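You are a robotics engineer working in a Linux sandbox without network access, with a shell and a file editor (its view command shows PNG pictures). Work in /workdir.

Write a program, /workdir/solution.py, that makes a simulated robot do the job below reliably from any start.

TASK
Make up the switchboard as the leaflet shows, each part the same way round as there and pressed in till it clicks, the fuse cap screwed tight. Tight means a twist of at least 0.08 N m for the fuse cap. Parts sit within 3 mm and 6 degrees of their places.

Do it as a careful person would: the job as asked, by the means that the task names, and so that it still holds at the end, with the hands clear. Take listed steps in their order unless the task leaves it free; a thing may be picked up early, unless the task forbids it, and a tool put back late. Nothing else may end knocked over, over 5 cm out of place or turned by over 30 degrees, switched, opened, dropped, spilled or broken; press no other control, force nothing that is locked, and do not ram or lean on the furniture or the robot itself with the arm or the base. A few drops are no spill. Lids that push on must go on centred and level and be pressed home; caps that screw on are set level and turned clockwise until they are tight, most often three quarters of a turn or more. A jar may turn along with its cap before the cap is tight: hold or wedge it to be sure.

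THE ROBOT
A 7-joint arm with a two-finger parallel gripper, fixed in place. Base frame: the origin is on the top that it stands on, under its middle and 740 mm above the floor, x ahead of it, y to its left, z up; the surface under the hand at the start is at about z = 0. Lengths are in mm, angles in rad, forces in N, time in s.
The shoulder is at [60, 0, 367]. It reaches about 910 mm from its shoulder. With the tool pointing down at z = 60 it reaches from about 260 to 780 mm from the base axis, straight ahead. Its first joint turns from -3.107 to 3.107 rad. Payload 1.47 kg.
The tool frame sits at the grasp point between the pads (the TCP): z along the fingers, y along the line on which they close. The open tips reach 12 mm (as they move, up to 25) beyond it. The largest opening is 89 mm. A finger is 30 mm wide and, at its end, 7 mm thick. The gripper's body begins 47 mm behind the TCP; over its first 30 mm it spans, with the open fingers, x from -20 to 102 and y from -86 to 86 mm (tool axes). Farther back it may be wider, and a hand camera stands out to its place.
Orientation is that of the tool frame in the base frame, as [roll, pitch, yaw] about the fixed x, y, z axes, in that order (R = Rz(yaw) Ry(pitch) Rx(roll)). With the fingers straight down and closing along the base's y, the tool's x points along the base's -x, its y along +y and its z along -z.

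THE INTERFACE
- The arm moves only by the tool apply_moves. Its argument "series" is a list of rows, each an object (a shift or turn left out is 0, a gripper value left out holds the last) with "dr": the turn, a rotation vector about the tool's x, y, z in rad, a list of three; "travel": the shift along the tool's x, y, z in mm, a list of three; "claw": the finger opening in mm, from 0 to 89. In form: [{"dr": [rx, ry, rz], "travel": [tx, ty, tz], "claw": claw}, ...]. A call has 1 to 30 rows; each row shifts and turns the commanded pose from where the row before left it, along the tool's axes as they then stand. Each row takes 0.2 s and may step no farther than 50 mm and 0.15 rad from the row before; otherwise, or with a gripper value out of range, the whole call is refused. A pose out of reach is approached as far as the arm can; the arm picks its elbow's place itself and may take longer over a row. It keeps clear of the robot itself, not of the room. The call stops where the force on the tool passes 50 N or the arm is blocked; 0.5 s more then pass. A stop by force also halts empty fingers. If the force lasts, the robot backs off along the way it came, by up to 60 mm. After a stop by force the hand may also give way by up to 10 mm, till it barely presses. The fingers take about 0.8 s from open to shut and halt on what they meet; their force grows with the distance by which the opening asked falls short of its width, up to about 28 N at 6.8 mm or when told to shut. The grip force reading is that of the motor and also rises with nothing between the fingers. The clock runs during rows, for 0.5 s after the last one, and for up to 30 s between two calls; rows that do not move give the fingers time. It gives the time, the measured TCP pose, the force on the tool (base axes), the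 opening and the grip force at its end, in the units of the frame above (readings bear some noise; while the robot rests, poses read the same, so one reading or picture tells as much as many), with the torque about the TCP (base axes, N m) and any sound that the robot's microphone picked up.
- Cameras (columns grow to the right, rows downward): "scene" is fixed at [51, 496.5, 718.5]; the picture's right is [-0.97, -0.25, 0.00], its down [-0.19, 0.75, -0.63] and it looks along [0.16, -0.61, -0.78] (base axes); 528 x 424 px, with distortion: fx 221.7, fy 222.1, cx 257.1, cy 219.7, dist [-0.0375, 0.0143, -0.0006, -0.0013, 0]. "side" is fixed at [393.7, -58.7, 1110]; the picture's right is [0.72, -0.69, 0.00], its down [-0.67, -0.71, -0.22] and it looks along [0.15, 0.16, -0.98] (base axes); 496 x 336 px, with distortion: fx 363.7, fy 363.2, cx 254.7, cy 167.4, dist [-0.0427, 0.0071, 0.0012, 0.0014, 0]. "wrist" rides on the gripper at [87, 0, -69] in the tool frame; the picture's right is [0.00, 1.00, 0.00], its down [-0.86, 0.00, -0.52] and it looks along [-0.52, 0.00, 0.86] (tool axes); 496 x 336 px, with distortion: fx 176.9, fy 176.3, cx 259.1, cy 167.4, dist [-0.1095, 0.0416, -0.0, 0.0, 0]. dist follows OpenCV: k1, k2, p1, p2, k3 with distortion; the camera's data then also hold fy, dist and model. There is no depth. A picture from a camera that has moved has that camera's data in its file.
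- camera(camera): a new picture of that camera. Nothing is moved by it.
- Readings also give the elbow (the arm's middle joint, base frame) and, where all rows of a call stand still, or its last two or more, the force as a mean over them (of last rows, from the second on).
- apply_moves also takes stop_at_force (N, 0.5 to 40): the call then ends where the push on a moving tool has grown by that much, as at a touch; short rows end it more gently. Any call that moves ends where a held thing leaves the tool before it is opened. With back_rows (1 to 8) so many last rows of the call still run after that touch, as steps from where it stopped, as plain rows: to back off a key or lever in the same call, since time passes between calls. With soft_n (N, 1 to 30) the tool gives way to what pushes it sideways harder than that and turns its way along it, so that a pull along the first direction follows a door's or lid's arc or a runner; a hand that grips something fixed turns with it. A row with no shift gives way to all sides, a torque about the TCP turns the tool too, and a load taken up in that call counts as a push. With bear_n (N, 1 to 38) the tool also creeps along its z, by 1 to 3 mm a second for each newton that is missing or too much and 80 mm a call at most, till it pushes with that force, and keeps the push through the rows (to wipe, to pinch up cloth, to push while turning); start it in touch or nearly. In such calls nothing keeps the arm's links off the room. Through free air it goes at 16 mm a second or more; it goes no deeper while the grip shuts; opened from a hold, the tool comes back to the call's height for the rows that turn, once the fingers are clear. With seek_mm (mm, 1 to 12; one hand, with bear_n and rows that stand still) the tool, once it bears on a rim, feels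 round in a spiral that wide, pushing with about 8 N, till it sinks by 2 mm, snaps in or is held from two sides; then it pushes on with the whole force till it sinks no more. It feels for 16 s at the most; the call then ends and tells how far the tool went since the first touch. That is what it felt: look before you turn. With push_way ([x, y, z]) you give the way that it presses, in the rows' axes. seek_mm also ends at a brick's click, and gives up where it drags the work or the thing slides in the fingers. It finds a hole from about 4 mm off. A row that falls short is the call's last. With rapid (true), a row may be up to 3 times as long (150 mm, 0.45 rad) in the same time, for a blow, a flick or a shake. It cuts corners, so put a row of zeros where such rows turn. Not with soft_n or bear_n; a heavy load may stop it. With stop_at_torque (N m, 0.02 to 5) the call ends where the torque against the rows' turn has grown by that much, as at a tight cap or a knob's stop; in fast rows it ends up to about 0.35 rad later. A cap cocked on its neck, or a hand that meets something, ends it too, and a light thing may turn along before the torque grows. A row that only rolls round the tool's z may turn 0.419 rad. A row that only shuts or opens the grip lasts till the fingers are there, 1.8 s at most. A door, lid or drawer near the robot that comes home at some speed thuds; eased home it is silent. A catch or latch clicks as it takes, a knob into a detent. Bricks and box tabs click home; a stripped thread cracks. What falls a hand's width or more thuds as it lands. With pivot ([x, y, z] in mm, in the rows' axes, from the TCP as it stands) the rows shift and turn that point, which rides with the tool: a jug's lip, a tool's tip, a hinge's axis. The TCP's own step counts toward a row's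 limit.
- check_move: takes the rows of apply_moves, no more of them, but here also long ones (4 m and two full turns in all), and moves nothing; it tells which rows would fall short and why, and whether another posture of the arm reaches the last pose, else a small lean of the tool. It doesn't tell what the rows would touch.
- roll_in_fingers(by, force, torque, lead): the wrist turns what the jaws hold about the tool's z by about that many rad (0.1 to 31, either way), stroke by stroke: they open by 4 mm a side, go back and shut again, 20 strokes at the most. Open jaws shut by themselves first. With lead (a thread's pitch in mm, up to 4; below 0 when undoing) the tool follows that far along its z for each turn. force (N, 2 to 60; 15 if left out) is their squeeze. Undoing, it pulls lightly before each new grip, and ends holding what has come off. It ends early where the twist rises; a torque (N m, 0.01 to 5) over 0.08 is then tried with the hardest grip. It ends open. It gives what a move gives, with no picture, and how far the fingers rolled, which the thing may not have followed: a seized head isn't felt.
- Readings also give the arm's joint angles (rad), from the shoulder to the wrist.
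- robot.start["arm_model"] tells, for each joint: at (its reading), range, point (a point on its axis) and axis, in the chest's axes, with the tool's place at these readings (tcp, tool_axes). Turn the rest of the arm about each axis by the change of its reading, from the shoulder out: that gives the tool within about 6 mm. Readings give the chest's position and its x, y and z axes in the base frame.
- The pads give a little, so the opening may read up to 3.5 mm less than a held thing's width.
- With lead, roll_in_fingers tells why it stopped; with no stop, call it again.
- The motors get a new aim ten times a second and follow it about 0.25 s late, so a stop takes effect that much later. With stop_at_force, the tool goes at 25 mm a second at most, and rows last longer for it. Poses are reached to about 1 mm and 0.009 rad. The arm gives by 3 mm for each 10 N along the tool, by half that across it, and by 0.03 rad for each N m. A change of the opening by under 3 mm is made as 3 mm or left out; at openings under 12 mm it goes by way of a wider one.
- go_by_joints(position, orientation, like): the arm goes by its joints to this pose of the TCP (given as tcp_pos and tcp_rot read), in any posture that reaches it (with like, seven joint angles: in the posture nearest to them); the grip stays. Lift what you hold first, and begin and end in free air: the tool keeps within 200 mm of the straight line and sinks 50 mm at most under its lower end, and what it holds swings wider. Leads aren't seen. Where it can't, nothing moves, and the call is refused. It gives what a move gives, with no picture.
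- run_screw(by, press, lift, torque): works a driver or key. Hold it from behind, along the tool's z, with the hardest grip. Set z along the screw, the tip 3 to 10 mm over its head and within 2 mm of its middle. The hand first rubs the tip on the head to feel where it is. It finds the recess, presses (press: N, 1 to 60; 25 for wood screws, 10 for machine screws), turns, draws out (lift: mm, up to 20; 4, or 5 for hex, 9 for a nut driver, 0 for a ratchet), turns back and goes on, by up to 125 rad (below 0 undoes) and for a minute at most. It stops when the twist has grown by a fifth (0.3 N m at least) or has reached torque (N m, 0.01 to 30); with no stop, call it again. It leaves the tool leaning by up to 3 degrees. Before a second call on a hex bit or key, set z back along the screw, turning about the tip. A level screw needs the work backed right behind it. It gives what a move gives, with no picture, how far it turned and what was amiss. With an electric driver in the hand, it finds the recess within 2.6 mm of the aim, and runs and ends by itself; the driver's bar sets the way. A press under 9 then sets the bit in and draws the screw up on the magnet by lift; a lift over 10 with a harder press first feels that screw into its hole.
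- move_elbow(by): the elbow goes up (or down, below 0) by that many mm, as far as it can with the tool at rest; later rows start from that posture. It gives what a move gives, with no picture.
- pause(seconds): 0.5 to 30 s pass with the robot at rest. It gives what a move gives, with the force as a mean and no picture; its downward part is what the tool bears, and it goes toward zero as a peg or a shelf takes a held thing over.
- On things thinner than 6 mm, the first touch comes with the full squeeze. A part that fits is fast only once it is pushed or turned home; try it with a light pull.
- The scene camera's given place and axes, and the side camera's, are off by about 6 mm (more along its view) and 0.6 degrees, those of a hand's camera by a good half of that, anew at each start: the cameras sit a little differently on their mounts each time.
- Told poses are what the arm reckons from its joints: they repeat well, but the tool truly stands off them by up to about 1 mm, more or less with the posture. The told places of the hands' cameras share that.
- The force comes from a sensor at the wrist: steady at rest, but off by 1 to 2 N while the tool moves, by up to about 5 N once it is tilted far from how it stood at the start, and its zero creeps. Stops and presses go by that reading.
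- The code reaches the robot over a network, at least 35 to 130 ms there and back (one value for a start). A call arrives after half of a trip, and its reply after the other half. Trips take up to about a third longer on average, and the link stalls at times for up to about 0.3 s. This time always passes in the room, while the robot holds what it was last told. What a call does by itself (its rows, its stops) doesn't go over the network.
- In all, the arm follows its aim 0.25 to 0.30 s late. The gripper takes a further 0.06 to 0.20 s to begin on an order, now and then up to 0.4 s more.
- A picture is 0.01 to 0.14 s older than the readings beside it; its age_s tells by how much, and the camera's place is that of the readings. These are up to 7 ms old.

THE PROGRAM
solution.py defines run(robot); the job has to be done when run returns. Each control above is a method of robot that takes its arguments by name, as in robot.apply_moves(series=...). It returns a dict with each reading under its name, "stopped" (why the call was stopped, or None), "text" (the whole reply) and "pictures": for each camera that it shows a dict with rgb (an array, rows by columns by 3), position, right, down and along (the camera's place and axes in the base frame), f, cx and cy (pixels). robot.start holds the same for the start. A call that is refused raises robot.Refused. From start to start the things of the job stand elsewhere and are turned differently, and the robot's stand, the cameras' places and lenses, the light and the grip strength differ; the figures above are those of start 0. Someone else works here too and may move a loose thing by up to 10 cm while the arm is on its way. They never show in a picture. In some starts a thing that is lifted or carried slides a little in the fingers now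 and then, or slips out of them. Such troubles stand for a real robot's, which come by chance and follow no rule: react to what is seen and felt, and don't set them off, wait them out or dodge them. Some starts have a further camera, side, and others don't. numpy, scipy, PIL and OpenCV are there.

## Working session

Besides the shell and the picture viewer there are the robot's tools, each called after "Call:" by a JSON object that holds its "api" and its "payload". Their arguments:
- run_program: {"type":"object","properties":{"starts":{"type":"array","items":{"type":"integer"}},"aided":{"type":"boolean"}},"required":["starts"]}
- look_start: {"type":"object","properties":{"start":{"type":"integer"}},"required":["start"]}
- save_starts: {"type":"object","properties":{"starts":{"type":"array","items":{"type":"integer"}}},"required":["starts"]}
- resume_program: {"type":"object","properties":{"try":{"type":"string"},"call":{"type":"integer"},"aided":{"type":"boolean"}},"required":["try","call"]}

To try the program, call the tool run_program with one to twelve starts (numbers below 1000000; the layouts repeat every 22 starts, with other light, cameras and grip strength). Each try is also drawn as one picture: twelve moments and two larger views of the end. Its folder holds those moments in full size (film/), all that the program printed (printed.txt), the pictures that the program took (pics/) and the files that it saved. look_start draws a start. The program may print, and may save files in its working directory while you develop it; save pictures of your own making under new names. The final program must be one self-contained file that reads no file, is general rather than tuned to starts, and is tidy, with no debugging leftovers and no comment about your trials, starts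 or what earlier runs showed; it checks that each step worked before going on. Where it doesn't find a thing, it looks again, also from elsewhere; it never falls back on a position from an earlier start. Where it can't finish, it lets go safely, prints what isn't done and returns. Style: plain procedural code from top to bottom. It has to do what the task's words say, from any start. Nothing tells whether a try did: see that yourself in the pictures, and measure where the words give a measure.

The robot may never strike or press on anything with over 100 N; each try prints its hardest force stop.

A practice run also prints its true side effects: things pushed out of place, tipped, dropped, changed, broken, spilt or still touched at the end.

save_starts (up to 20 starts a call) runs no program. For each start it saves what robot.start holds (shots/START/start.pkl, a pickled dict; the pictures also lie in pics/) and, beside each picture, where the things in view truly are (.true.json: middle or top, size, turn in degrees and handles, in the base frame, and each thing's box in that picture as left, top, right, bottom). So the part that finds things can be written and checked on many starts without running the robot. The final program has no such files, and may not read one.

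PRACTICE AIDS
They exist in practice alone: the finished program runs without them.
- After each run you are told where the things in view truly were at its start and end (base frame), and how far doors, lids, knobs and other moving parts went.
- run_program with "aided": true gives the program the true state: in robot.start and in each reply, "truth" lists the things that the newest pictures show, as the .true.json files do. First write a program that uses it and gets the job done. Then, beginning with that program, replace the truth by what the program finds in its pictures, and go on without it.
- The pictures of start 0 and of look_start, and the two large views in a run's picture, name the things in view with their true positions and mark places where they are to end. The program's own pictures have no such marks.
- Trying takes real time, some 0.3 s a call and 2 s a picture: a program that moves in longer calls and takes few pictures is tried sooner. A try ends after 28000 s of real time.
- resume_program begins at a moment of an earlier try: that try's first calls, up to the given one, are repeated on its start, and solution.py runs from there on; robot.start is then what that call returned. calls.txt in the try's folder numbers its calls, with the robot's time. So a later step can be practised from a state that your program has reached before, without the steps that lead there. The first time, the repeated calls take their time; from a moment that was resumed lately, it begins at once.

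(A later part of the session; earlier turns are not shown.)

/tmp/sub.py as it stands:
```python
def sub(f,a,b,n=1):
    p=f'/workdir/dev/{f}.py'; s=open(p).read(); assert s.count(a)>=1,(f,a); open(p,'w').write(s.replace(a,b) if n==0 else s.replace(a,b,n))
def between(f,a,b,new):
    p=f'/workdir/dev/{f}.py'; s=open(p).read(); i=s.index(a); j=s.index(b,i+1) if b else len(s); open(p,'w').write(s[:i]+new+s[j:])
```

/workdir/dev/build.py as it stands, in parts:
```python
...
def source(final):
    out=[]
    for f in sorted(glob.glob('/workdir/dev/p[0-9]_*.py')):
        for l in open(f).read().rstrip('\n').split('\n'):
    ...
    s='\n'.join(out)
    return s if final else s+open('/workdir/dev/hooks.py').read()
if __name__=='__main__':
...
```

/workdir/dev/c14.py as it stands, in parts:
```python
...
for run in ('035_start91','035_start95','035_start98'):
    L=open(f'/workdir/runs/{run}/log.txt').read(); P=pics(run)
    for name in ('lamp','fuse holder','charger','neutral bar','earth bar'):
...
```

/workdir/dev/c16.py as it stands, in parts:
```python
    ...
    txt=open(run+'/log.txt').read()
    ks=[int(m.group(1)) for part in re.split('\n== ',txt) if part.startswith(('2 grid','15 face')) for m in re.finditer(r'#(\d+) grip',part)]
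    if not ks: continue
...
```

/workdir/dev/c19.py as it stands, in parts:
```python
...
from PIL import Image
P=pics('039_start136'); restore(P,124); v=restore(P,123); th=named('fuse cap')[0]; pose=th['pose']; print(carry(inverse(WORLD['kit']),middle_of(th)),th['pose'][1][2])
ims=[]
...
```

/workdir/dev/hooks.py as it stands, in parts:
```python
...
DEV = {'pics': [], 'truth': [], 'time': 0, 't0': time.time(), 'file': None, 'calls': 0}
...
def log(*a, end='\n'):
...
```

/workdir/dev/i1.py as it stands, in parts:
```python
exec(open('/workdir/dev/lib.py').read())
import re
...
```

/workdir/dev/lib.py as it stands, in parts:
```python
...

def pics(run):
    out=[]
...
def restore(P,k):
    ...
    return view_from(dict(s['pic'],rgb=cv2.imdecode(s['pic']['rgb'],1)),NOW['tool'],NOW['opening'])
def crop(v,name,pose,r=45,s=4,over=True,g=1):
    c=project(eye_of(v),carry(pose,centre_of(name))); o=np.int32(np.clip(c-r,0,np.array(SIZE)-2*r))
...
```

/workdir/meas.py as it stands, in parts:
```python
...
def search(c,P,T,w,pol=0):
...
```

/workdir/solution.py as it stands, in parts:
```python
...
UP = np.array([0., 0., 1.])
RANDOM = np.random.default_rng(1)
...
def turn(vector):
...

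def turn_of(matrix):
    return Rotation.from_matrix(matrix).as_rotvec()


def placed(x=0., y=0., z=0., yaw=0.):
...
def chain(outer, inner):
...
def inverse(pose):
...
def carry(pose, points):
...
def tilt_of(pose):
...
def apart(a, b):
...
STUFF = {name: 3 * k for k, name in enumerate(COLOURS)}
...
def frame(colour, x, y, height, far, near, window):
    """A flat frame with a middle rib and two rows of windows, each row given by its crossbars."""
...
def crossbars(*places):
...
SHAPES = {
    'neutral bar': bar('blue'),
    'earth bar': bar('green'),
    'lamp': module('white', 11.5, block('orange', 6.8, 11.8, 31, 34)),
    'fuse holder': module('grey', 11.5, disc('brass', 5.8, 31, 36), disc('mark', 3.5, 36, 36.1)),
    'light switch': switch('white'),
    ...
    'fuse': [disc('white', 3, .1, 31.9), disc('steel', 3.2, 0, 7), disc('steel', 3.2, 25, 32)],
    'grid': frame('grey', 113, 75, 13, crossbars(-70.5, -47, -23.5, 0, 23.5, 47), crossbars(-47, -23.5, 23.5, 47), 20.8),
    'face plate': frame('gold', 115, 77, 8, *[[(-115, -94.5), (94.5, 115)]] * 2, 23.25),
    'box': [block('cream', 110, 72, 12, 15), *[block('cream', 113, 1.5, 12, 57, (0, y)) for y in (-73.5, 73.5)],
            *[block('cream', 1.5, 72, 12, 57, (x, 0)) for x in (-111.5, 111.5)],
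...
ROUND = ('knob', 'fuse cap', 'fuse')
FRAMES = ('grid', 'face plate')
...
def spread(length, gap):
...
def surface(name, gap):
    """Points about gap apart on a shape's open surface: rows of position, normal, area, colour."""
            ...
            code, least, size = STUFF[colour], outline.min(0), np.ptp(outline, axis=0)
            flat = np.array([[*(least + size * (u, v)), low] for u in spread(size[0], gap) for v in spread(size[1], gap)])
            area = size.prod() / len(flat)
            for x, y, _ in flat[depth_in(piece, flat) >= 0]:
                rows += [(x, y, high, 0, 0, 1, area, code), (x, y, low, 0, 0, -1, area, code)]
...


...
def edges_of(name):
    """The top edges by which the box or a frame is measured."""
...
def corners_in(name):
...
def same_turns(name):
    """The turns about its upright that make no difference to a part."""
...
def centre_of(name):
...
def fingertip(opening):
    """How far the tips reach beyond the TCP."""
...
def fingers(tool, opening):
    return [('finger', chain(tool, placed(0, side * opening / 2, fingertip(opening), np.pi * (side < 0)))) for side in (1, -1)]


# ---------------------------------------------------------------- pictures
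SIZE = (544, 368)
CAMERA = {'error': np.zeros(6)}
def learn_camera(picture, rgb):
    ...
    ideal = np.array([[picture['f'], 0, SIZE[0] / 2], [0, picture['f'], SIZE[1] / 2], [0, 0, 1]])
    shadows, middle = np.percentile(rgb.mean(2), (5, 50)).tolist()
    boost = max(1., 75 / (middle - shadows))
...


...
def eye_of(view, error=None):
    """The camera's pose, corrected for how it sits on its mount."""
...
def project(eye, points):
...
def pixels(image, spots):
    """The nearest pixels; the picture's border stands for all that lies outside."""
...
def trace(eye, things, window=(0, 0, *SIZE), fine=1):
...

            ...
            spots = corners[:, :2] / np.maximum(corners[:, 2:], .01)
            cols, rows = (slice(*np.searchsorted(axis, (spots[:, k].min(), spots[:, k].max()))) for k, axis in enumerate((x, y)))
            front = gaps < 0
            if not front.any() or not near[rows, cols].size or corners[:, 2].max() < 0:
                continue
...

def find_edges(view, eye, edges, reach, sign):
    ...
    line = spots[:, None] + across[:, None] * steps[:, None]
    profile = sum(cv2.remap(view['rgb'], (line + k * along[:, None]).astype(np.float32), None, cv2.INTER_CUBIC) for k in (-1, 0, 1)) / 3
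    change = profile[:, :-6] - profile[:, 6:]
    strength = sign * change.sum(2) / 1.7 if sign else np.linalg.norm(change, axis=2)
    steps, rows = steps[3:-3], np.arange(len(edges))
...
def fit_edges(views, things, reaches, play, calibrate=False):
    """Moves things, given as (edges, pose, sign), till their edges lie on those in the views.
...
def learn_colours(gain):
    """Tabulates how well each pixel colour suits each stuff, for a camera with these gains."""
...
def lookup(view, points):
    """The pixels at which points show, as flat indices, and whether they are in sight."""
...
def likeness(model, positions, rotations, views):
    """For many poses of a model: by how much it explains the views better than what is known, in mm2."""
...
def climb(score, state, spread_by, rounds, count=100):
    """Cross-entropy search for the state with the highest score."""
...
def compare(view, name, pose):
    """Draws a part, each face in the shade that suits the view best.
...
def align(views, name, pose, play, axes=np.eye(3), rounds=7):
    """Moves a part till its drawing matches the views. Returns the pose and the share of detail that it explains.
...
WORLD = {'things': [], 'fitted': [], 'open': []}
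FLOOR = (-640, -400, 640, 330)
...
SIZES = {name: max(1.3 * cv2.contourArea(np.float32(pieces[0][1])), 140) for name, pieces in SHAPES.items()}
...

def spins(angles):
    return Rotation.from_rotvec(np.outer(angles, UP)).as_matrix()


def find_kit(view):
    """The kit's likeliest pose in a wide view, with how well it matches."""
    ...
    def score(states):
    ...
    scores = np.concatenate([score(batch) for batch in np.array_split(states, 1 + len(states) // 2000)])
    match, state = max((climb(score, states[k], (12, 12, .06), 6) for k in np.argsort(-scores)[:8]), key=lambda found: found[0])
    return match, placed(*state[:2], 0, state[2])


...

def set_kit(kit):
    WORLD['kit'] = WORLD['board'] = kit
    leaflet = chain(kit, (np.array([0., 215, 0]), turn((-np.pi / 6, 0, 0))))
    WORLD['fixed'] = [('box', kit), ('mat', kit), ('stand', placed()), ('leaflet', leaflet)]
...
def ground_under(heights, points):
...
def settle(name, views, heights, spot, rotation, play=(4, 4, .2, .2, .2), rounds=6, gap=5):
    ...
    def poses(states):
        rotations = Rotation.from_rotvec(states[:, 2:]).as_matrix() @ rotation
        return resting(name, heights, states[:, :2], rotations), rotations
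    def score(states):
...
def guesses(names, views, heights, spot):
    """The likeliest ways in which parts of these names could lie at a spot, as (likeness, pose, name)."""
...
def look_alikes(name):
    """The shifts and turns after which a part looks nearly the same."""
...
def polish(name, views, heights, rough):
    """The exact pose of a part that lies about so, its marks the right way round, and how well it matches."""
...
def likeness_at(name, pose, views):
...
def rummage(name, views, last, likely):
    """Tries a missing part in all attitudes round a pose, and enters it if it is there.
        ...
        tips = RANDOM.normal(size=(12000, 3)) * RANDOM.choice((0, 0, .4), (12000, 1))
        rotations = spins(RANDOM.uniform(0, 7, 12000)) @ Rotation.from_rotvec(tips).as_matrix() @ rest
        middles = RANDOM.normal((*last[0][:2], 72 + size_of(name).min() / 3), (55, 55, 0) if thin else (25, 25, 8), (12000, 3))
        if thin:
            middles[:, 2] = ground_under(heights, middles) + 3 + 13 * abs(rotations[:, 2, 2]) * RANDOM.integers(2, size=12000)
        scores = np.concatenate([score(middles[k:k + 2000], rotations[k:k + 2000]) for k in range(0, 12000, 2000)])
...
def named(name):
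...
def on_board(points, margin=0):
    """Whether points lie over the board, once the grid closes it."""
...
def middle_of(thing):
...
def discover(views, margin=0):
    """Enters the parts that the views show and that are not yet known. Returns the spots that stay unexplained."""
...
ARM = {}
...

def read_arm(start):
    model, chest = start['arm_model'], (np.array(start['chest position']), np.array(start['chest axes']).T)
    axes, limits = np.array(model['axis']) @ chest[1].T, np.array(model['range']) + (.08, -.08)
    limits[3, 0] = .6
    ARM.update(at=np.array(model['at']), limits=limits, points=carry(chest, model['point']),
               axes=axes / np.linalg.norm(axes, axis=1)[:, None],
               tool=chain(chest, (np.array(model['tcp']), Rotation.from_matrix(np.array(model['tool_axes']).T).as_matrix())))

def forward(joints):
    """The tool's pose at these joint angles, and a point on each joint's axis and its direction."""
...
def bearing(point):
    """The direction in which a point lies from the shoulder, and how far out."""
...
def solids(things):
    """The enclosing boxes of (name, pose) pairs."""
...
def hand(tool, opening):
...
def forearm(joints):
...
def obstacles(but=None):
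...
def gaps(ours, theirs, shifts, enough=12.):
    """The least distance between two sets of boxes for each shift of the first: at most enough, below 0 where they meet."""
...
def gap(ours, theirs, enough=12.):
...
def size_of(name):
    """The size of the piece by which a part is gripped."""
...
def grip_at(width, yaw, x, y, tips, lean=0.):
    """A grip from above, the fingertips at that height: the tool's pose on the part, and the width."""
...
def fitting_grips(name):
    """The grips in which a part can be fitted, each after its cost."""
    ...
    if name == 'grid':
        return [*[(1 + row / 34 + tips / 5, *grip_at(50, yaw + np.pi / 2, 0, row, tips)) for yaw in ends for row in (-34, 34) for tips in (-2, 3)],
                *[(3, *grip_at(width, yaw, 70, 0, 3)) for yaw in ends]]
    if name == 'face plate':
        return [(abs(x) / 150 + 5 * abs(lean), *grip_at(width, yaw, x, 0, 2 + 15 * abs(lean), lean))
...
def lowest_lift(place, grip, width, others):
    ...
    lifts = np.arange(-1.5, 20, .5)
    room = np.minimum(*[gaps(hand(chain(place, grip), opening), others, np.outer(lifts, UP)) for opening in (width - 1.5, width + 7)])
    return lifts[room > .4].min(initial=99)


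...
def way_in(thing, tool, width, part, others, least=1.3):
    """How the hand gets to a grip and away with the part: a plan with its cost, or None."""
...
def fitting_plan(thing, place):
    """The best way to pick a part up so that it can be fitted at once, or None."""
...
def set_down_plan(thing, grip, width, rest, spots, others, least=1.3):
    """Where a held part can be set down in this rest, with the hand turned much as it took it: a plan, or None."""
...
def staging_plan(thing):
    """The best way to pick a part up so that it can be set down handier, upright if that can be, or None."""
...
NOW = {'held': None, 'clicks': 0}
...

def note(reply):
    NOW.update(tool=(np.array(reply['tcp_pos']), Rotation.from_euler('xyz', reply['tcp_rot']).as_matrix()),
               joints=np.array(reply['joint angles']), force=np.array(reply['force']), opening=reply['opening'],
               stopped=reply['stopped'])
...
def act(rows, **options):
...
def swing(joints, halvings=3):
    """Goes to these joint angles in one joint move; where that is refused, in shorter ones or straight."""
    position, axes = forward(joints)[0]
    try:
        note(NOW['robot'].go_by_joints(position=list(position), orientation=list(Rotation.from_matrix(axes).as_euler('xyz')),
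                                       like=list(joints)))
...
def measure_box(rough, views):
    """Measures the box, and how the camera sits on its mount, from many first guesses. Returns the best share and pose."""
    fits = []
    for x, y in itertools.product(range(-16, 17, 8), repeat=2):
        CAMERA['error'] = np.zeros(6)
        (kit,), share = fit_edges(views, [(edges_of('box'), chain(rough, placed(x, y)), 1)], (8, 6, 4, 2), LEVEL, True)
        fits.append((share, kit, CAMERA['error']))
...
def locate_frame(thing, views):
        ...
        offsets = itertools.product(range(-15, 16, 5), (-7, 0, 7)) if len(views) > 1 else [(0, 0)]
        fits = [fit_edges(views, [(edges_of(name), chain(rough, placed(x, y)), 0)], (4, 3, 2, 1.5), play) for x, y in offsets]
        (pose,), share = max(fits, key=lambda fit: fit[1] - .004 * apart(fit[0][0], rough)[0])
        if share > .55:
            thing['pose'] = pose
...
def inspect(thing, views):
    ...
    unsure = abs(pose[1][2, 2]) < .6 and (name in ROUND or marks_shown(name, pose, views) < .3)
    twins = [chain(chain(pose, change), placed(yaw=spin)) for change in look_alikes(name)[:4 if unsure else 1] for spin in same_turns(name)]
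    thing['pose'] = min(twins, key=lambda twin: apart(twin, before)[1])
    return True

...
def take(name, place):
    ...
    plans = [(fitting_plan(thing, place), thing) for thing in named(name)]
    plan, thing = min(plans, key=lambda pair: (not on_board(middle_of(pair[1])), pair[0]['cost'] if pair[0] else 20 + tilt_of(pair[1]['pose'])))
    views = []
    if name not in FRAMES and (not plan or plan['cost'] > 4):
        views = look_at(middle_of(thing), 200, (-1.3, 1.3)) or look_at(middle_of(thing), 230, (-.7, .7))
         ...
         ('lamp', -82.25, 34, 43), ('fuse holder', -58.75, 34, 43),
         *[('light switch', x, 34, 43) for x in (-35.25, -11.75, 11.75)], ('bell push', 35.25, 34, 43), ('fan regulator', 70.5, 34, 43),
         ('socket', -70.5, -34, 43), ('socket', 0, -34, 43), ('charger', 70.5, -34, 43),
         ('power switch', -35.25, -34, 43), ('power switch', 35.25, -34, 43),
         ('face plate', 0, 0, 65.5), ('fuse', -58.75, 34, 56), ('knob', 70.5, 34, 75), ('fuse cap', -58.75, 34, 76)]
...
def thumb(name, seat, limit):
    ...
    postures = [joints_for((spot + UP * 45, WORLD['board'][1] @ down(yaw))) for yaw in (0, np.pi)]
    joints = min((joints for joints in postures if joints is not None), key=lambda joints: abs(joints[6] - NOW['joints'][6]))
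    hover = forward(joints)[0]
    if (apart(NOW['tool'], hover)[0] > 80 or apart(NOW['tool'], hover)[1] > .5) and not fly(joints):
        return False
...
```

```bash
cd /workdir; cp -r dev /tmp/dev_bak11; cat > /tmp/wrap.py <<'EOF'
R={}
def r(f,n,text,count=1): R.setdefault(f,[]).append((n,count,text.strip('\n').split('\n')))
r('p1_models',89,"""
    'grid': frame('grey', 113, 75, 13, crossbars(-70.5, -47, -23.5, 0, 23.5, 47),
                  crossbars(-47, -23.5, 23.5, 47), 20.8),""")
r('p1_models',157,"""
            flat = np.array([[*(least + size * (u, v)), low]
                             for u in spread(size[0], gap) for v in spread(size[1], gap)])""")
r('p1_models',165,"""
                    area = length * (high - low) / len(spots)
                    rows += [(*(a + (b - a) * u), low + (high - low) * v, *normal, 0, area, code) for u, v in spots]""",2)
r('p1_models',210,"""
    return [('finger', chain(tool, placed(0, side * opening / 2, fingertip(opening), np.pi * (side < 0))))
            for side in (1, -1)]""")
r('p2_camera',17,"""
                  map=cv2.initUndistortRectifyMap(lens, distortion, None, ideal, SIZE, cv2.CV_32FC1))""")
r('p2_camera',48,"""
    u, v = (np.clip(spots[..., k] + .5, 0, SIZE[k] - 1).astype(int) for k in (0, 1))
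    return image[v, u]""")
r('p2_camera',56,"""
    ticks = [np.arange(window[k] * fine, window[k + 2] * fine, dtype=np.float32) for k in (0, 1)]
    x, y = (((ticks[k] + .5) / fine - .5 - SIZE[k] / 2) / CAMERA['f'] for k in (0, 1))
    near, faces = np.zeros((len(y), len(x)), np.float32), np.zeros((len(y), len(x)), np.int32)
    stuffs, owners = [STUFF['wood']], [-1]""",3)
r('p2_camera',66,"""
            cols, rows = (slice(*np.searchsorted(axis, (spots[:, k].min(), spots[:, k].max())))
                          for k, axis in enumerate((x, y)))""")
r('p2_camera',90,"""
    profile = sum(cv2.remap(view['rgb'], (line + k * along[:, None]).astype(np.float32), None, cv2.INTER_CUBIC)
                  for k in (-1, 0, 1)) / 3""")
r('p2_camera',126,"""
            clear = sight @ pose[1][:, 2] > .55 * np.linalg.norm(sight, axis=1)
            clear &= pixels(view['free'], project(eyes[v], rows[:, :3]))""")
r('p3_colour',35,"""
    ground = np.array([STUFF['mat'], STUFF['wood']])
    usual = np.maximum(suits[ground].max(0), suits[ground + 2].max(0) - 1)[code]""")
r('p3_colour',42,"""
    depth = 1 / np.maximum(cv2.dilate(near, np.ones((3, 3))), 1e-4)
    view.update(code=code, usual=usual, range=view['inside'] * (5 + depth))""")
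r('p3_colour',90,"""
    Returns the picture's fine detail there, what the drawing leaves of it, and how the drawing changes with the pose.""")
r('p3_colour',130,"""
        compared = [compare(view, name, pose) for view in views]
        detail, miss, slopes = (np.concatenate(parts, -1) for parts in zip(*compared))""")
r('p4_find',6,"""
RESTS = [turn(np.multiply(v, np.pi / 2)) for v in ((0, 0, 0), (0, 1, 0), (0, -1, 0), (1, 0, 0), (-1, 0, 0), (0, 2, 0))]""")
r('p4_find',39,"""
    match, state = max((climb(score, states[k], (12, 12, .06), 6) for k in np.argsort(-scores)[:8]),
                       key=lambda found: found[0])""")
r('p4_find',74,"""
        outline = cv2.convexHull(np.int32(np.round(corners[:, :2] - FLOOR[:2])))
        cv2.fillConvexPoly(heights, outline, float(corners[:, 2].max()))""")
r('p4_find',80,"""
    x, y = (spots[..., k].astype(int).clip(0, heights.shape[1 - k] - 1) for k in (0, 1))
    return heights[y, x]""")
r('p4_find',94,"""
    sights = [eye_of(view)[0] - point for view in views]
    worth = [lookup(view, ring)[1].mean() ** 2 * sight[2] / np.linalg.norm(sight) ** 2.5
             for view, sight in zip(views, sights)]""",2)
r('p4_find',131,"""
        middles = positions + rotations @ centre_of(name)
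        return likeness(surface(name, gap), positions, rotations, views) - 15 * middles[:, 2]""")
r('p4_find',152,"""
            best = scores.argmax()
            rough.append((scores[best] + (200 if k == 0 else 0), name, spots[best], rotations[best]))""")
r('p4_find',154,"""
    rough = [*[guess for guess in rough if guess[1] not in ROUND][:6],
             *[guess for guess in rough if guess[1] in ROUND][:4]]""")
r('p4_find',172,"""
    marks = [piece for piece in SHAPES[name] if piece[0] == 'mark']
    for (_, outline, low, high), view in itertools.product(marks, views):""")
r('p4_find',174,"""
        on_and_round = outline.mean(0) + np.vstack([cross * half * .4, cross * (half + 2.2)])
        points = carry(pose, np.c_[on_and_round, np.full(8, high)])""")
r('p4_find',177,"""
            spots = np.float32(project(eye_of(view), points))[None]
            shades = cv2.remap(view['rgb'], spots, None, cv2.INTER_LINEAR)[0].mean(1) + 5""")
r('p4_find',227,"""
    fits = []
    if expected and found:
        fits.append((expected['name'], *polish(expected['name'], views, heights, expected['pose'])))""")
r('p4_find',236,"""
        similar = name != first and SIZES[name] == SIZES[first]
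        if similar and likeness_at(name, pose, views) > .65 * likeness_at(first, pose, views):""")
r('p4_find',275,"""
        middles = RANDOM.normal((*last[0][:2], 72 + size_of(name).min() / 3), (55, 55, 0) if thin else (25, 25, 8),
                                (12000, 3))""")
r('p4_find',277,"""
            propped = RANDOM.integers(2, size=12000)
            middles[:, 2] = ground_under(heights, middles) + 3 + 13 * abs(rotations[:, 2, 2]) * propped""")
r('p4_find',280,"""
            _, state = climb(lambda states: score(states[:, :3], turns(states[:, 3:]) @ rotations[k]),""")
r('p4_find',288,"""
        retried = tried(carry(pose, centre) + nudge[:3], turn(nudge[3:]) @ pose[1])
        fits[k] = max(fits[k], retried, key=lambda fit: fit[0])""")
r('p4_find',306,"""
    over = (abs(carry(inverse(WORLD['board']), points)[..., :2]) < np.add((113, 75), margin)).all(-1)
    return over & (len(WORLD['fitted']) > 2)""")
r('p4_find',318,"""
    qualities = [thing['options'].get(name, (0,))[0] for thing in things for name in names]
    table = np.reshape(qualities, (len(things), len(names)))""")
r('p5_room',14,"""
               tool=chain(chest, tool))""")
r('p5_room',38,"""
        way = bearing(position - 167 * axes[:, 2])[0]
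        spin = np.arctan2(axes[1, 0] + axes[0, 1], axes[0, 0] - axes[1, 1])""")
r('p5_room',92,'''
    """For each shift of our boxes, the least distance to theirs: at most enough, and below 0 where they meet."""''')
r('p6_grips',23,"""
        return [*[(1 + row / 34 + tips / 5, *grip_at(50, yaw + np.pi / 2, 0, row, tips))
                  for yaw in ends for row in (-34, 34) for tips in (-2, 3)],""")
r('p6_grips',31,"""
        tips, yaws = 25 if name == 'fuse' else 4, np.arange(12) * np.pi / 6
        leans = (.65, .8, .95, 1.1) if name == 'fuse' else ()
        slants = [(15 * np.cos(lean) - 1.2, 0, 31 - 2 / np.tan(lean) - 15 * np.sin(lean), lean) for lean in leans]
        return [*[(0, *grip_at(width, yaw, 0, 0, tips)) for yaw in yaws],
                *[(1, *grip_at(width, yaw, *slant)) for yaw in ends for slant in slants]]
    return [(abs(x) / 20 + (tips - 22) / 3, *grip_at(width, yaw, x, 0, tips))
            for yaw in ends for x in (0, 5, -5) for tips in (17, 24.5)]""",4)
r('p6_grips',40,"""
    room = np.minimum(*[gaps(hand(chain(place, grip), opening), others, np.outer(lifts, UP))
                        for opening in (width - 1.5, width + 7)])""")
r('p6_grips',46,"""
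    own = solids([(thing['name'], thing['pose'])])
    openings = np.minimum(width + np.array([6, 10, 17, 28]), min(3 * width + 6, 88))""")
r('p6_grips',62,"""
        hand_gaps = gaps(hand(tool, opening), others, path)
        part_gaps = gaps(solids([(thing['name'], part)]), others, path)
        if hover is None or abs(hover - joints).max() > .6:
            continue
        arm_gap = gap(np.vstack([forearm(joints), forearm(hover)]), others)
        if arm_gap >= 8 and hand_gaps.min() > least - .5 and part_gaps.min() > min(part_gaps[0], 0) - .5:
            offsets = [apart(tool, old) for old in thing.get('tried', [])]
            tried = sum(distance < 10 and angle < .7 for distance, angle in offsets)""",5)
r('p6_grips',93,'''
    """The ways to come at a part: cost, the tool's axes on the part, width, and the turn that closing gives it."""''')
r('p6_grips',105,"""
            axes = np.c_[np.cross(sign * closing, along), sign * closing, along]
            ways.append((along @ upward + 1 + 2.5 * abs(skew), axes, width, skew))""")
r('p6_grips',123,"""
    rolls = name in ROUND and not closing[2]
    lies = [RESTS[0], turn(closing * np.pi / 2), turn(-closing * np.pi / 2)] if rolls else RESTS[:5]
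    upright_tips = () if name == 'fuse' else (0, .1, .2, .35, .5) if name in ROUND else (0, .1, .2)
    for k, lie in enumerate(lies):
        tool = lie @ axes
        if abs(tool[2, 1]) >= .1 or tool[2, 2] >= .2:
            continue
        for tip in (0,) if k else upright_tips:""",4)
r('p6_grips',142,"""
            crowd = (ground_under(heights, spot + 2 * patch) > 20).sum()
            cost = abs(reach - 460) + .3 * np.linalg.norm(spot - thing['pose'][0]) + .2 * crowd""")
r('p6_grips',178,"""
            total = plan['cost'] + costs[k] + extra if plan else np.inf
            if total < best['cost'] and set_down_plan(thing, slid, width, rest, spots, others):
                best = {**plan, 'cost': total, 'grip': slid, 'rest': rest}""",2)
r('p7_move',31,"""
    rows = [{'dr': list(twist / count), 'travel': list(shift / count @ axes @ turn(twist * k / count))}
            for k in range(count)]
    act(rows + [{}], **options)""")
r('p7_move',74,'''
    """Whether the hand and its load stay clear of all things along a route of joint angles, and the room to spare."""''')
r('p7_move',81,"""
    places = np.array([position for position, _ in tools])
    need = [room[end] - 2 + .15 * np.linalg.norm(places - places[end], axis=1) for end in (0, -1)]""")
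r('p7_move',89,"""
        note(NOW['robot'].go_by_joints(position=list(position), orientation=list(angles), like=list(joints)))""",2)
r('p8_look',10,'''
    """Measures the box, and how the camera sits on its mount, from many guesses. Returns the best share and pose."""''')
r('p8_look',37,"""
                shades = [np.median(pixels(view['rgb'], project(eye_of(view), floor)), 0) for view in views]
                learn_colours(np.mean(shades, 0) / (200, 193, 173))""",2)
r('p8_look',46,'''
    """Measures where the grid or the plate lies, searching round it if need be. Tells whether it was found."""''')
r('p8_look',59,"""
        fits = [fit_edges(views, [(edges_of(name), chain(rough, placed(x, y)), 0)], (4, 3, 2, 1.5), play)
                for x, y in offsets]""")
r('p8_look',94,"""
    outlines = [(edges_of('box'), WORLD['kit'], 1), *[(edges_of(thing['name']), thing['pose'], 1) for thing in frames]]
    poses, _ = fit_edges(views, outlines, (4, 3, 2, 1.5), LEVEL, True)""",2)
r('p8_look',160,"""
    twins = [chain(chain(pose, change), placed(yaw=spin))
             for change in look_alikes(name)[:4 if unsure else 1] for spin in same_turns(name)]""")
r('p8_look',189,'''
    """Notes how the part sits in the fingers now, in case it has slid. Tells whether it could be made out."""''')
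r('p8_look',197,"""
        fits = [fit_edges([view], [(edges_of(name), guess, 0)], (5, 3, 2, 1.5), play) for guess in guesses]
        (pose,), share = max(fits, key=lambda fit: fit[1] - 2 * apart(fit[0][0], start)[1])""",2)
r('p8_look',203,"""
        fits = [align([view], name, guess, (2, .5, 4, .2, 3, .3), axes, 10)
                for guess in guesses[:1 if before > .5 else 5]]
        pose, share = max(fits, key=lambda fit: fit[1])""",2)
r('p9_job',55,"""
        corners = corners_in(thing['name'])
        height = carry(part, corners)[:, 2].min() - carry(plan['part'], corners)[:, 2].min()""")
r('p9_job',74,"""
    plan, thing = min(plans, key=lambda pair: (not on_board(middle_of(pair[1])),
                                               pair[0]['cost'] if pair[0] else 20 + tilt_of(pair[1]['pose'])))""")
r('p9_job',100,"""
    part = chain(tool, inverse(plan['grip']))
    fresh = distance < 8 and angle < .2 and way_in(thing, tool, plan['width'], part, obstacles(thing), .5)""")
r('p9_job',113,"""
         *[('light switch', x, 34, 43) for x in (-35.25, -11.75, 11.75)],
         ('bell push', 35.25, 34, 43), ('fan regulator', 70.5, 34, 43),""")
r('p9_job',131,'''
    """Feels for a part in its place and presses it, beside any stem or raised end. Tells whether it is home."""''')
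r('p9_job',136,"""
    joints = min((joints for joints in postures if joints is not None),
                 key=lambda joints: abs(joints[6] - NOW['joints'][6]))""")
r('p9_job',162,'''
    """Turns the cap on its holder till it is tight, undoing it if it binds early. Tells whether it got tight."""''')
r('p9_job',240,"""
    most_distance, most_angle = 5 if name == 'face plate' else 2, .2 if name in ROUND else .1
    return any(distance < most_distance and angle < most_angle for distance, angle in offsets)""")
for f,items in R.items():
    p=f'/workdir/dev/{f}.py'; L=open(p).read().split('\n')
    for n,count,new in sorted(items,reverse=True):
        assert len(L[n-1])>120,(f,n)
        L[n-1:n-1+count]=new
    open(p,'w').write('\n'.join(L))
exec(open('/tmp/sub.py').read())
sub('p2_camera',"    shadows, middle =","    distortion = np.array(picture['dist'], float)\n    shadows, middle =")
sub('p5_room',"    ARM.update(at=","    tool = np.array(model['tcp']), Rotation.from_matrix(np.array(model['tool_axes']).T).as_matrix()\n    ARM.update(at=")
sub('p5_room',"""axis=1)[:, None],
               tool=chain(chest, tool))""","axis=1)[:, None], tool=chain(chest, tool))")
sub('p7_move',"""    position, axes = forward(joints)[0]
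    try:""","""    position, axes = forward(joints)[0]
    angles = Rotation.from_matrix(axes).as_euler('xyz')
    try:""")
sub('p0_head',"def turn_of(","def turns(vectors):\n    return Rotation.from_rotvec(vectors).as_matrix()\n\n\ndef spins(angles):\n    return turns(np.outer(angles, UP))\n\n\ndef turn_of(")
sub('p4_find',"def spins(angles):\n    return Rotation.from_rotvec(np.outer(angles, UP)).as_matrix()\n\n\n","")
sub('p4_find',"Rotation.from_rotvec(states[:, 2:]).as_matrix()","turns(states[:, 2:])")
sub('p4_find',"Rotation.from_rotvec(tips).as_matrix()","turns(tips)")
EOF
python3 /tmp/wrap.py; python3 dev/build.py final; awk 'length>120{print FILENAME":"FNR": "$0}' solution.py; for f in dev/p?_*.py; do diff /tmp/dev_bak11/$(basename $f) $f | grep '^<' | awk 'length<=122'; done; python3 -m pyflakes solution.py; python3 -m pycodestyle --version
```

```text
1901 lines
<                              for u, v in spots]
<             for k in (0, 1))
< def spins(angles):
<     return Rotation.from_rotvec(np.outer(angles, UP)).as_matrix()
< 
< 
<              for view in views]
<         rotations = Rotation.from_rotvec(states[:, 2:]).as_matrix() @ rotation
<         rotations = spins(RANDOM.uniform(0, 7, 12000)) @ Rotation.from_rotvec(tips).as_matrix() @ rest
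<                axes=axes / np.linalg.norm(axes, axis=1)[:, None],
<                    for yaw in ends for lean in (.65, .8, .95, 1.1) if name == 'fuse']
<         if hand_gaps.min() > least - .5 and part_gaps.min() > min(part_gaps[0], 0) - .5:
<                 best = {**plan, 'cost': plan['cost'] + costs[k] + extra, 'grip': slid, 'rest': rest}
<                                        like=list(joints)))
<                               / (200, 193, 173))
<                          (4, 3, 2, 1.5), LEVEL, True)
<                              key=lambda fit: fit[1] - 2 * apart(fit[0][0], start)[1])
<                           key=lambda fit: fit[1])
python3.13: No module named pyflakes
python3.13: No module named pycodestyle
```

```bash
cd /workdir/dev; export OMP_NUM_THREADS=1 OPENBLAS_NUM_THREADS=1; cat > c21.py <<'EOF'
import sys,glob,pickle,io,copy,hashlib,re
root=sys.argv[1]
src='\n'.join('\n'.join(l for l in open(f).read().split('\n') if not l.endswith('  # final')) for f in sorted(glob.glob(root+'/p[0-9]_*.py')))+open('/workdir/dev/hooks.py').read()
exec(compile(src,'s','exec')); DEV['file']=io.StringIO()
L=open('/workdir/dev/lib.py').read(); exec(L[L.index('def pics('):L.index('def crop(')])
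def show(tag,x):
    def flat(x):
        if isinstance(x,dict): return [flat(v) for k,v in sorted(x.items())]
        if isinstance(x,(list,tuple)): return [flat(v) for v in x]
        if x is None or isinstance(x,str): return x
        return (np.round(np.asarray(x,float),3)+0).tolist()
    print(tag,hashlib.md5(repr(flat(x)).encode()).hexdigest()[:8],flush=True)
for run in ('039_start136','039_start143'):
    P=pics(run); views=[restore(P,j) for j in range(1,12)]; restore(P,24); WORLD['things']=[t for t in WORLD['things'] if t['name'] in (*FRAMES,'fuse')]
    show('left',discover(views)); show('things',[(t['name'],t['pose']) for t in WORLD['things']])
    for name,*spot in STEPS[2:]:
        for t in named(name)[:1]:
            show('fit '+name,fitting_plan(t,placed(*spot)))
            if name not in FRAMES: show('stage '+name,staging_plan(t))
    for n in SHAPES:
        if n in WORLD['open']: show('grips '+n,fitting_grips(n)); show('surf',surface(n,5))
    txt=open(f'/workdir/runs/{run}/log.txt').read()
    for k in [int(k) for k in re.findall(r'#(\d+) grip',txt)][::2]:
        v=restore(P,k); show('grip',(measure_grip(v),NOW['grip'])); measure_board([v]); show('board',WORLD['board'])
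        show('room',spare_room([NOW['joints'],NOW['joints']+.3]))
    v=restore(P,len(P)-3); WORLD['open']=['fuse','knob']; WORLD['things']=[]
    rummage('fuse',[v],WORLD['board'],True); show('rum',DEV['last']); rummage('knob',[v],WORLD['board'],True); show('rum',DEV['last'])
    views=[restore(P,j) for j in range(0,4)]; learn_colours(CAMERA['cast']); show('kit',find_kit(views[0]))
    show('lies',[lies_in(n,placed(1,1,3,.15),placed()) for n in ('lamp','knob','face plate')])
EOF
(python3 c21.py /tmp/dev_bak11 > /tmp/o0 2>&1 & python3 c21.py /workdir/dev > /tmp/o1 2>&1; wait); wc -l /tmp/o0 /tmp/o1; diff /tmp/o0 /tmp/o1 && echo same; tail -3 /tmp/o1
cat > /tmp/lint.py <<'EOF'
import ast,builtins,re,symtable
s=open('/workdir/solution.py').read(); t=ast.parse(s); top=symtable.symtable(s,'s','exec')
defined={x.get_name() for x in top.get_symbols() if x.is_assigned() or x.is_imported() or x.is_namespace()}
def walk(tb):
    for x in tb.get_symbols():
        if x.is_global() and x.get_name() not in defined and not hasattr(builtins,x.get_name()): print('undefined',x.get_name(),tb.get_name())
    for c in tb.get_children(): walk(c)
walk(top)
loads={n.id for n in ast.walk(t) if isinstance(n,ast.Name) and isinstance(n.ctx,ast.Load)}
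print('unused globals',defined-loads-{'run'})
for f in ast.walk(t):
    if isinstance(f,ast.FunctionDef):
        st={n.id for n in ast.walk(f) if isinstance(n,ast.Name) and isinstance(n.ctx,ast.Store)}|{a.arg for a in f.args.args}
        ld={n.id for n in ast.walk(f) if isinstance(n,ast.Name) and isinstance(n.ctx,ast.Load)}
        if st-ld-{'_'}: print(f.name,'unused',st-ld-{'_'})
print([l for l in s.split('\n') if re.search(r'\bopen\(|log\(|DEV|pickle|truth|trial',l)])
EOF
python3 /tmp/lint.py
```

```text
 205 /tmp/o0
 205 /tmp/o1
 410 total
same
rum 31d10bdf
kit f379609c
lies 23f03322
unused globals set()
['        table.append(-2.5 * np.log1p(np.min(squares, axis=0) / slack / 3) - .5 * np.log(length + 1))']
```

```bash
cd /workdir; grep -n -B3 -A2 '^# -----' solution.py | head -100; sed -n '/^def locate_frame/,/^def find_frame/p;/^def measure_board/,/^# ---/p;/^def withdraw/,$p' solution.py; python3 - <<'EOF'
import ast
t=ast.parse(open('/workdir/solution.py').read())
print([f.name for f in t.body if isinstance(f,ast.FunctionDef) and not ast.get_docstring(f) and f.end_lineno-f.lineno>3])
EOF
```

```text
16-RANDOM = np.random.default_rng(1)
17-
18-
19:# ---------------------------------------------------------------- poses
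20-
21-def turn(vector):
--
71-    return np.linalg.norm(a[0] - b[0]), np.linalg.norm(turn_of(a[1] @ b[1].T))
72-
73-
74:# ---------------------------------------------------------------- what the things look like
75-
76-# For each stuff: its shades on faces that look up, and on upright faces, in a neutral light.
--
285-            for side in (1, -1)]
286-
287-
288:# ---------------------------------------------------------------- pictures
289-
290-SIZE = (544, 368)
--
435-    return poses, share
436-
437-
438:# ---------------------------------------------------------------- matching by colour
439-
440-BINS = 48
--
516-    return score(state[None])[0], state
517-
518-
519:# ---------------------------------------------------------------- matching by drawing
520-
521-def blur(image, width):
--
580-    return pose, 1 - (abs(miss) ** 1.5).sum() / (abs(detail) ** 1.5).sum()
581-
582-
583:# ---------------------------------------------------------------- finding the kit and its parts
584-
585-WORLD = {'things': [], 'fitted': [], 'open': []}
--
952-    return left
953-
954-
955:# ---------------------------------------------------------------- reach and room
956-
957-ARM = {}
--
1073-    return None
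1074-
1075-
1076:# ---------------------------------------------------------------- choosing grips
1077-
1078-STANDOFF = 50
--
1270-    return best if 'rest' in best else None
1271-
1272-
1273:# ---------------------------------------------------------------- moving
1274-
1275-NOW = {'held': None, 'clicks': 0}
--
1403-    return tour([(target, distance, spin) for spin in spins_to_try])
1404-
1405-
1406:# ---------------------------------------------------------------- looking
1407-
1408-ROUNDS = ((0, 140), (-260, 100), (-380, -60), (-200, -90), (0, -140), (200, -90), (380, -60), (260, 100))
--
1605-    return share > .15
1606-
1607-
1608:# ---------------------------------------------------------------- handling
1609-
1610-def release(extra):
--
1710-    return plan
1711-
1712-
1713:# ---------------------------------------------------------------- fitting
1714-
1715-STEPS = [('neutral bar', -50, 0, 16), ('earth bar', 50, 0, 16), ('grid', 0, 0, 52),
def locate_frame(thing, views):
    """Measures where the grid or the plate lies, searching round it if need be. Tells whether it was found."""
    name, rough, heights = thing['name'], thing['pose'], height_map(known(thing))
    level = placed(yaw=yaw_of(rough))[1]
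    for view in views:
        explain(view, known(thing))
    for scatter in (0, 30, 70):
        if scatter:
            spots = thing['pose'][0] + RANDOM.normal(size=(6, 3)) * scatter
            close = best_views(views, thing['pose'][0], 3) or views
            _, rough = max((settle(name, close, heights, spot, level, (30, 30, .15, .15, .2), 14, 9) for spot in spots),
                           key=lambda found: found[0])
        play = (10, 10, 5, 5, 5, 5) if scatter or tilt_of(rough) > .02 else LEVEL
        offsets = itertools.product(range(-15, 16, 5), (-7, 0, 7)) if len(views) > 1 else [(0, 0)]
        fits = [fit_edges(views, [(edges_of(name), chain(rough, placed(x, y)), 0)], (4, 3, 2, 1.5), play)
                for x, y in offsets]
        (pose,), share = max(fits, key=lambda fit: fit[1] - .004 * apart(fit[0][0], rough)[0])
        if share > .55:
            thing['pose'] = pose
            return True
    return False


def find_frame(thing):
def measure_board(views):
    """Measures the board's place by its topmost frame."""
    name, place = [('box', placed()), *[part for part in WORLD['fitted'] if part[0] in FRAMES]][-1]
    for view in views:
        if name == 'grid':
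            hide(view, [(other, chain(WORLD['board'], spot)) for other, spot in WORLD['fitted'][3:]])
        if NOW['held']:
            hide(view, [(NOW['held']['name'], held_pose())])
    (pose,), share = fit_edges(views, [(edges_of(name), chain(WORLD['board'], place), int(name == 'box'))],
                               (3, 2, 1.5), (1, 1, .01, .01, .01, 1))
    board = chain(pose, inverse(place))
    if share > .4 and abs(carry(inverse(WORLD['kit']), board[0])[:2]).max() < 2:
        WORLD['board'] = board


def measure_grip(view):
    """Notes how the part sits in the fingers now, in case it has slid. Tells whether it could be made out."""
    name, start, axes = NOW['held']['name'], held_pose(), NOW['tool'][1]
    explain(view, [])
    if name in FRAMES:
        before = fit_edges([view], [(edges_of(name), start, 0)], (3, 2, 1.5), (.5, .5, .5, .3, .3, .3))[1]
        closing = abs(axes[:, 1] @ start[1]) > .7
        play = np.r_[np.where(closing, .3, 2), np.where(closing, 3, .3)]
        guesses = [held_pose((NOW['tool'][0], axes @ turn((0, tip, 0)))) for tip in (0, -.05, .05, -.1, .1, -.17, .17)]
        fits = [fit_edges([view], [(edges_of(name), guess, 0)], (5, 3, 2, 1.5), play) for guess in guesses]
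        (pose,), share = max(fits, key=lambda fit: fit[1] - 2 * apart(fit[0][0], start)[1])
        slid = share > before + .25
    else:
        before = align([view], name, start, (.5, .5, .4, .1, .1, .2), axes, 4)[1]
        guesses = [shifted(start, shift) for shift in (0 * UP, -4 * UP, -8 * UP, 5 * axes[:, 0], -5 * axes[:, 0])]
        fits = [align([view], name, guess, (2, .5, 4, .2, 3, .3), axes, 10)
                for guess in guesses[:1 if before > .5 else 5]]
        pose, share = max(fits, key=lambda fit: fit[1])
        slid = share > max(before + .2, .55)
    if slid:
        NOW['grip'] = chain(inverse(pose), NOW['tool'])
    return share > .15


# ---------------------------------------------------------------- handling
def withdraw():
    """Sets down what the hand still holds and takes the hand clear."""
    try:
        if holding():
            set_down(placed())
    except Exception:
        slide(shifted(NOW['tool'], -UP * 200), 8, stop_at_force=4)
        release(14)
    slide(shifted(NOW['tool'], -NOW['tool'][1][:, 2] * 80))


def run(robot):
    NOW['robot'] = robot
    note(robot.start)
    read_arm(robot.start)
    WORLD['open'] = [name for name, *_ in STEPS]
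    try:
        survey()
        for name, *spot in STEPS:
            fit(name, placed(*spot))
    except Exception as trouble:
        print('Stopped: %s. Not fitted: %s.' % (trouble, ', '.join(WORLD['open'])))
    withdraw()
['set_kit', 'read_arm', 'note', 'run']
```

```bash
cd /workdir; python3 - <<'EOF'
exec(open('/tmp/sub.py').read())
sub('p4_find',"def set_kit(kit):\n",'def set_kit(kit):\n    """Places all that stands fixed round the kit, and the bounds that the hand has to keep."""\n')
sub('p4_find',"WORLD = {'things'","# The loose things that are known, the parts that are home, and the names of those still to be fitted.\nWORLD = {'things'")
sub('p5_room',"def read_arm(start):\n",'def read_arm(start):\n    """Notes the arm\'s model in the base frame."""\n')
sub('p7_move',"def note(reply):\n",'def note(reply):\n    """Keeps a reply\'s readings and counts its clicks; a pop means that a part has sprung out again."""\n')
sub('p7_move',"NOW = {'held'","# The newest readings, the thing in the fingers with its grip, and how the part in work stands in its place.\nNOW = {'held'")
sub('p9_job',"STEPS = [","# The leaflet's steps: each part with its place in the box's frame, y toward the leaflet.\nSTEPS = [")
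sub('p9_job',"def run(robot):\n",'def run(robot):\n    """Finds the parts and fits them one after the other."""\n')
sub('p9_job',"            fit(name, placed(*spot))\n","            fit(name, placed(*spot))\n        print('The switchboard is made up.')\n")
EOF
python3 dev/build.py final; python3 /tmp/lint.py; awk 'length>120' solution.py; cp solution.py /workdir/final_v1.py
```

```text
1909 lines
unused globals set()
['        table.append(-2.5 * np.log1p(np.min(squares, axis=0) / slack / 3) - .5 * np.log(length + 1))']
```

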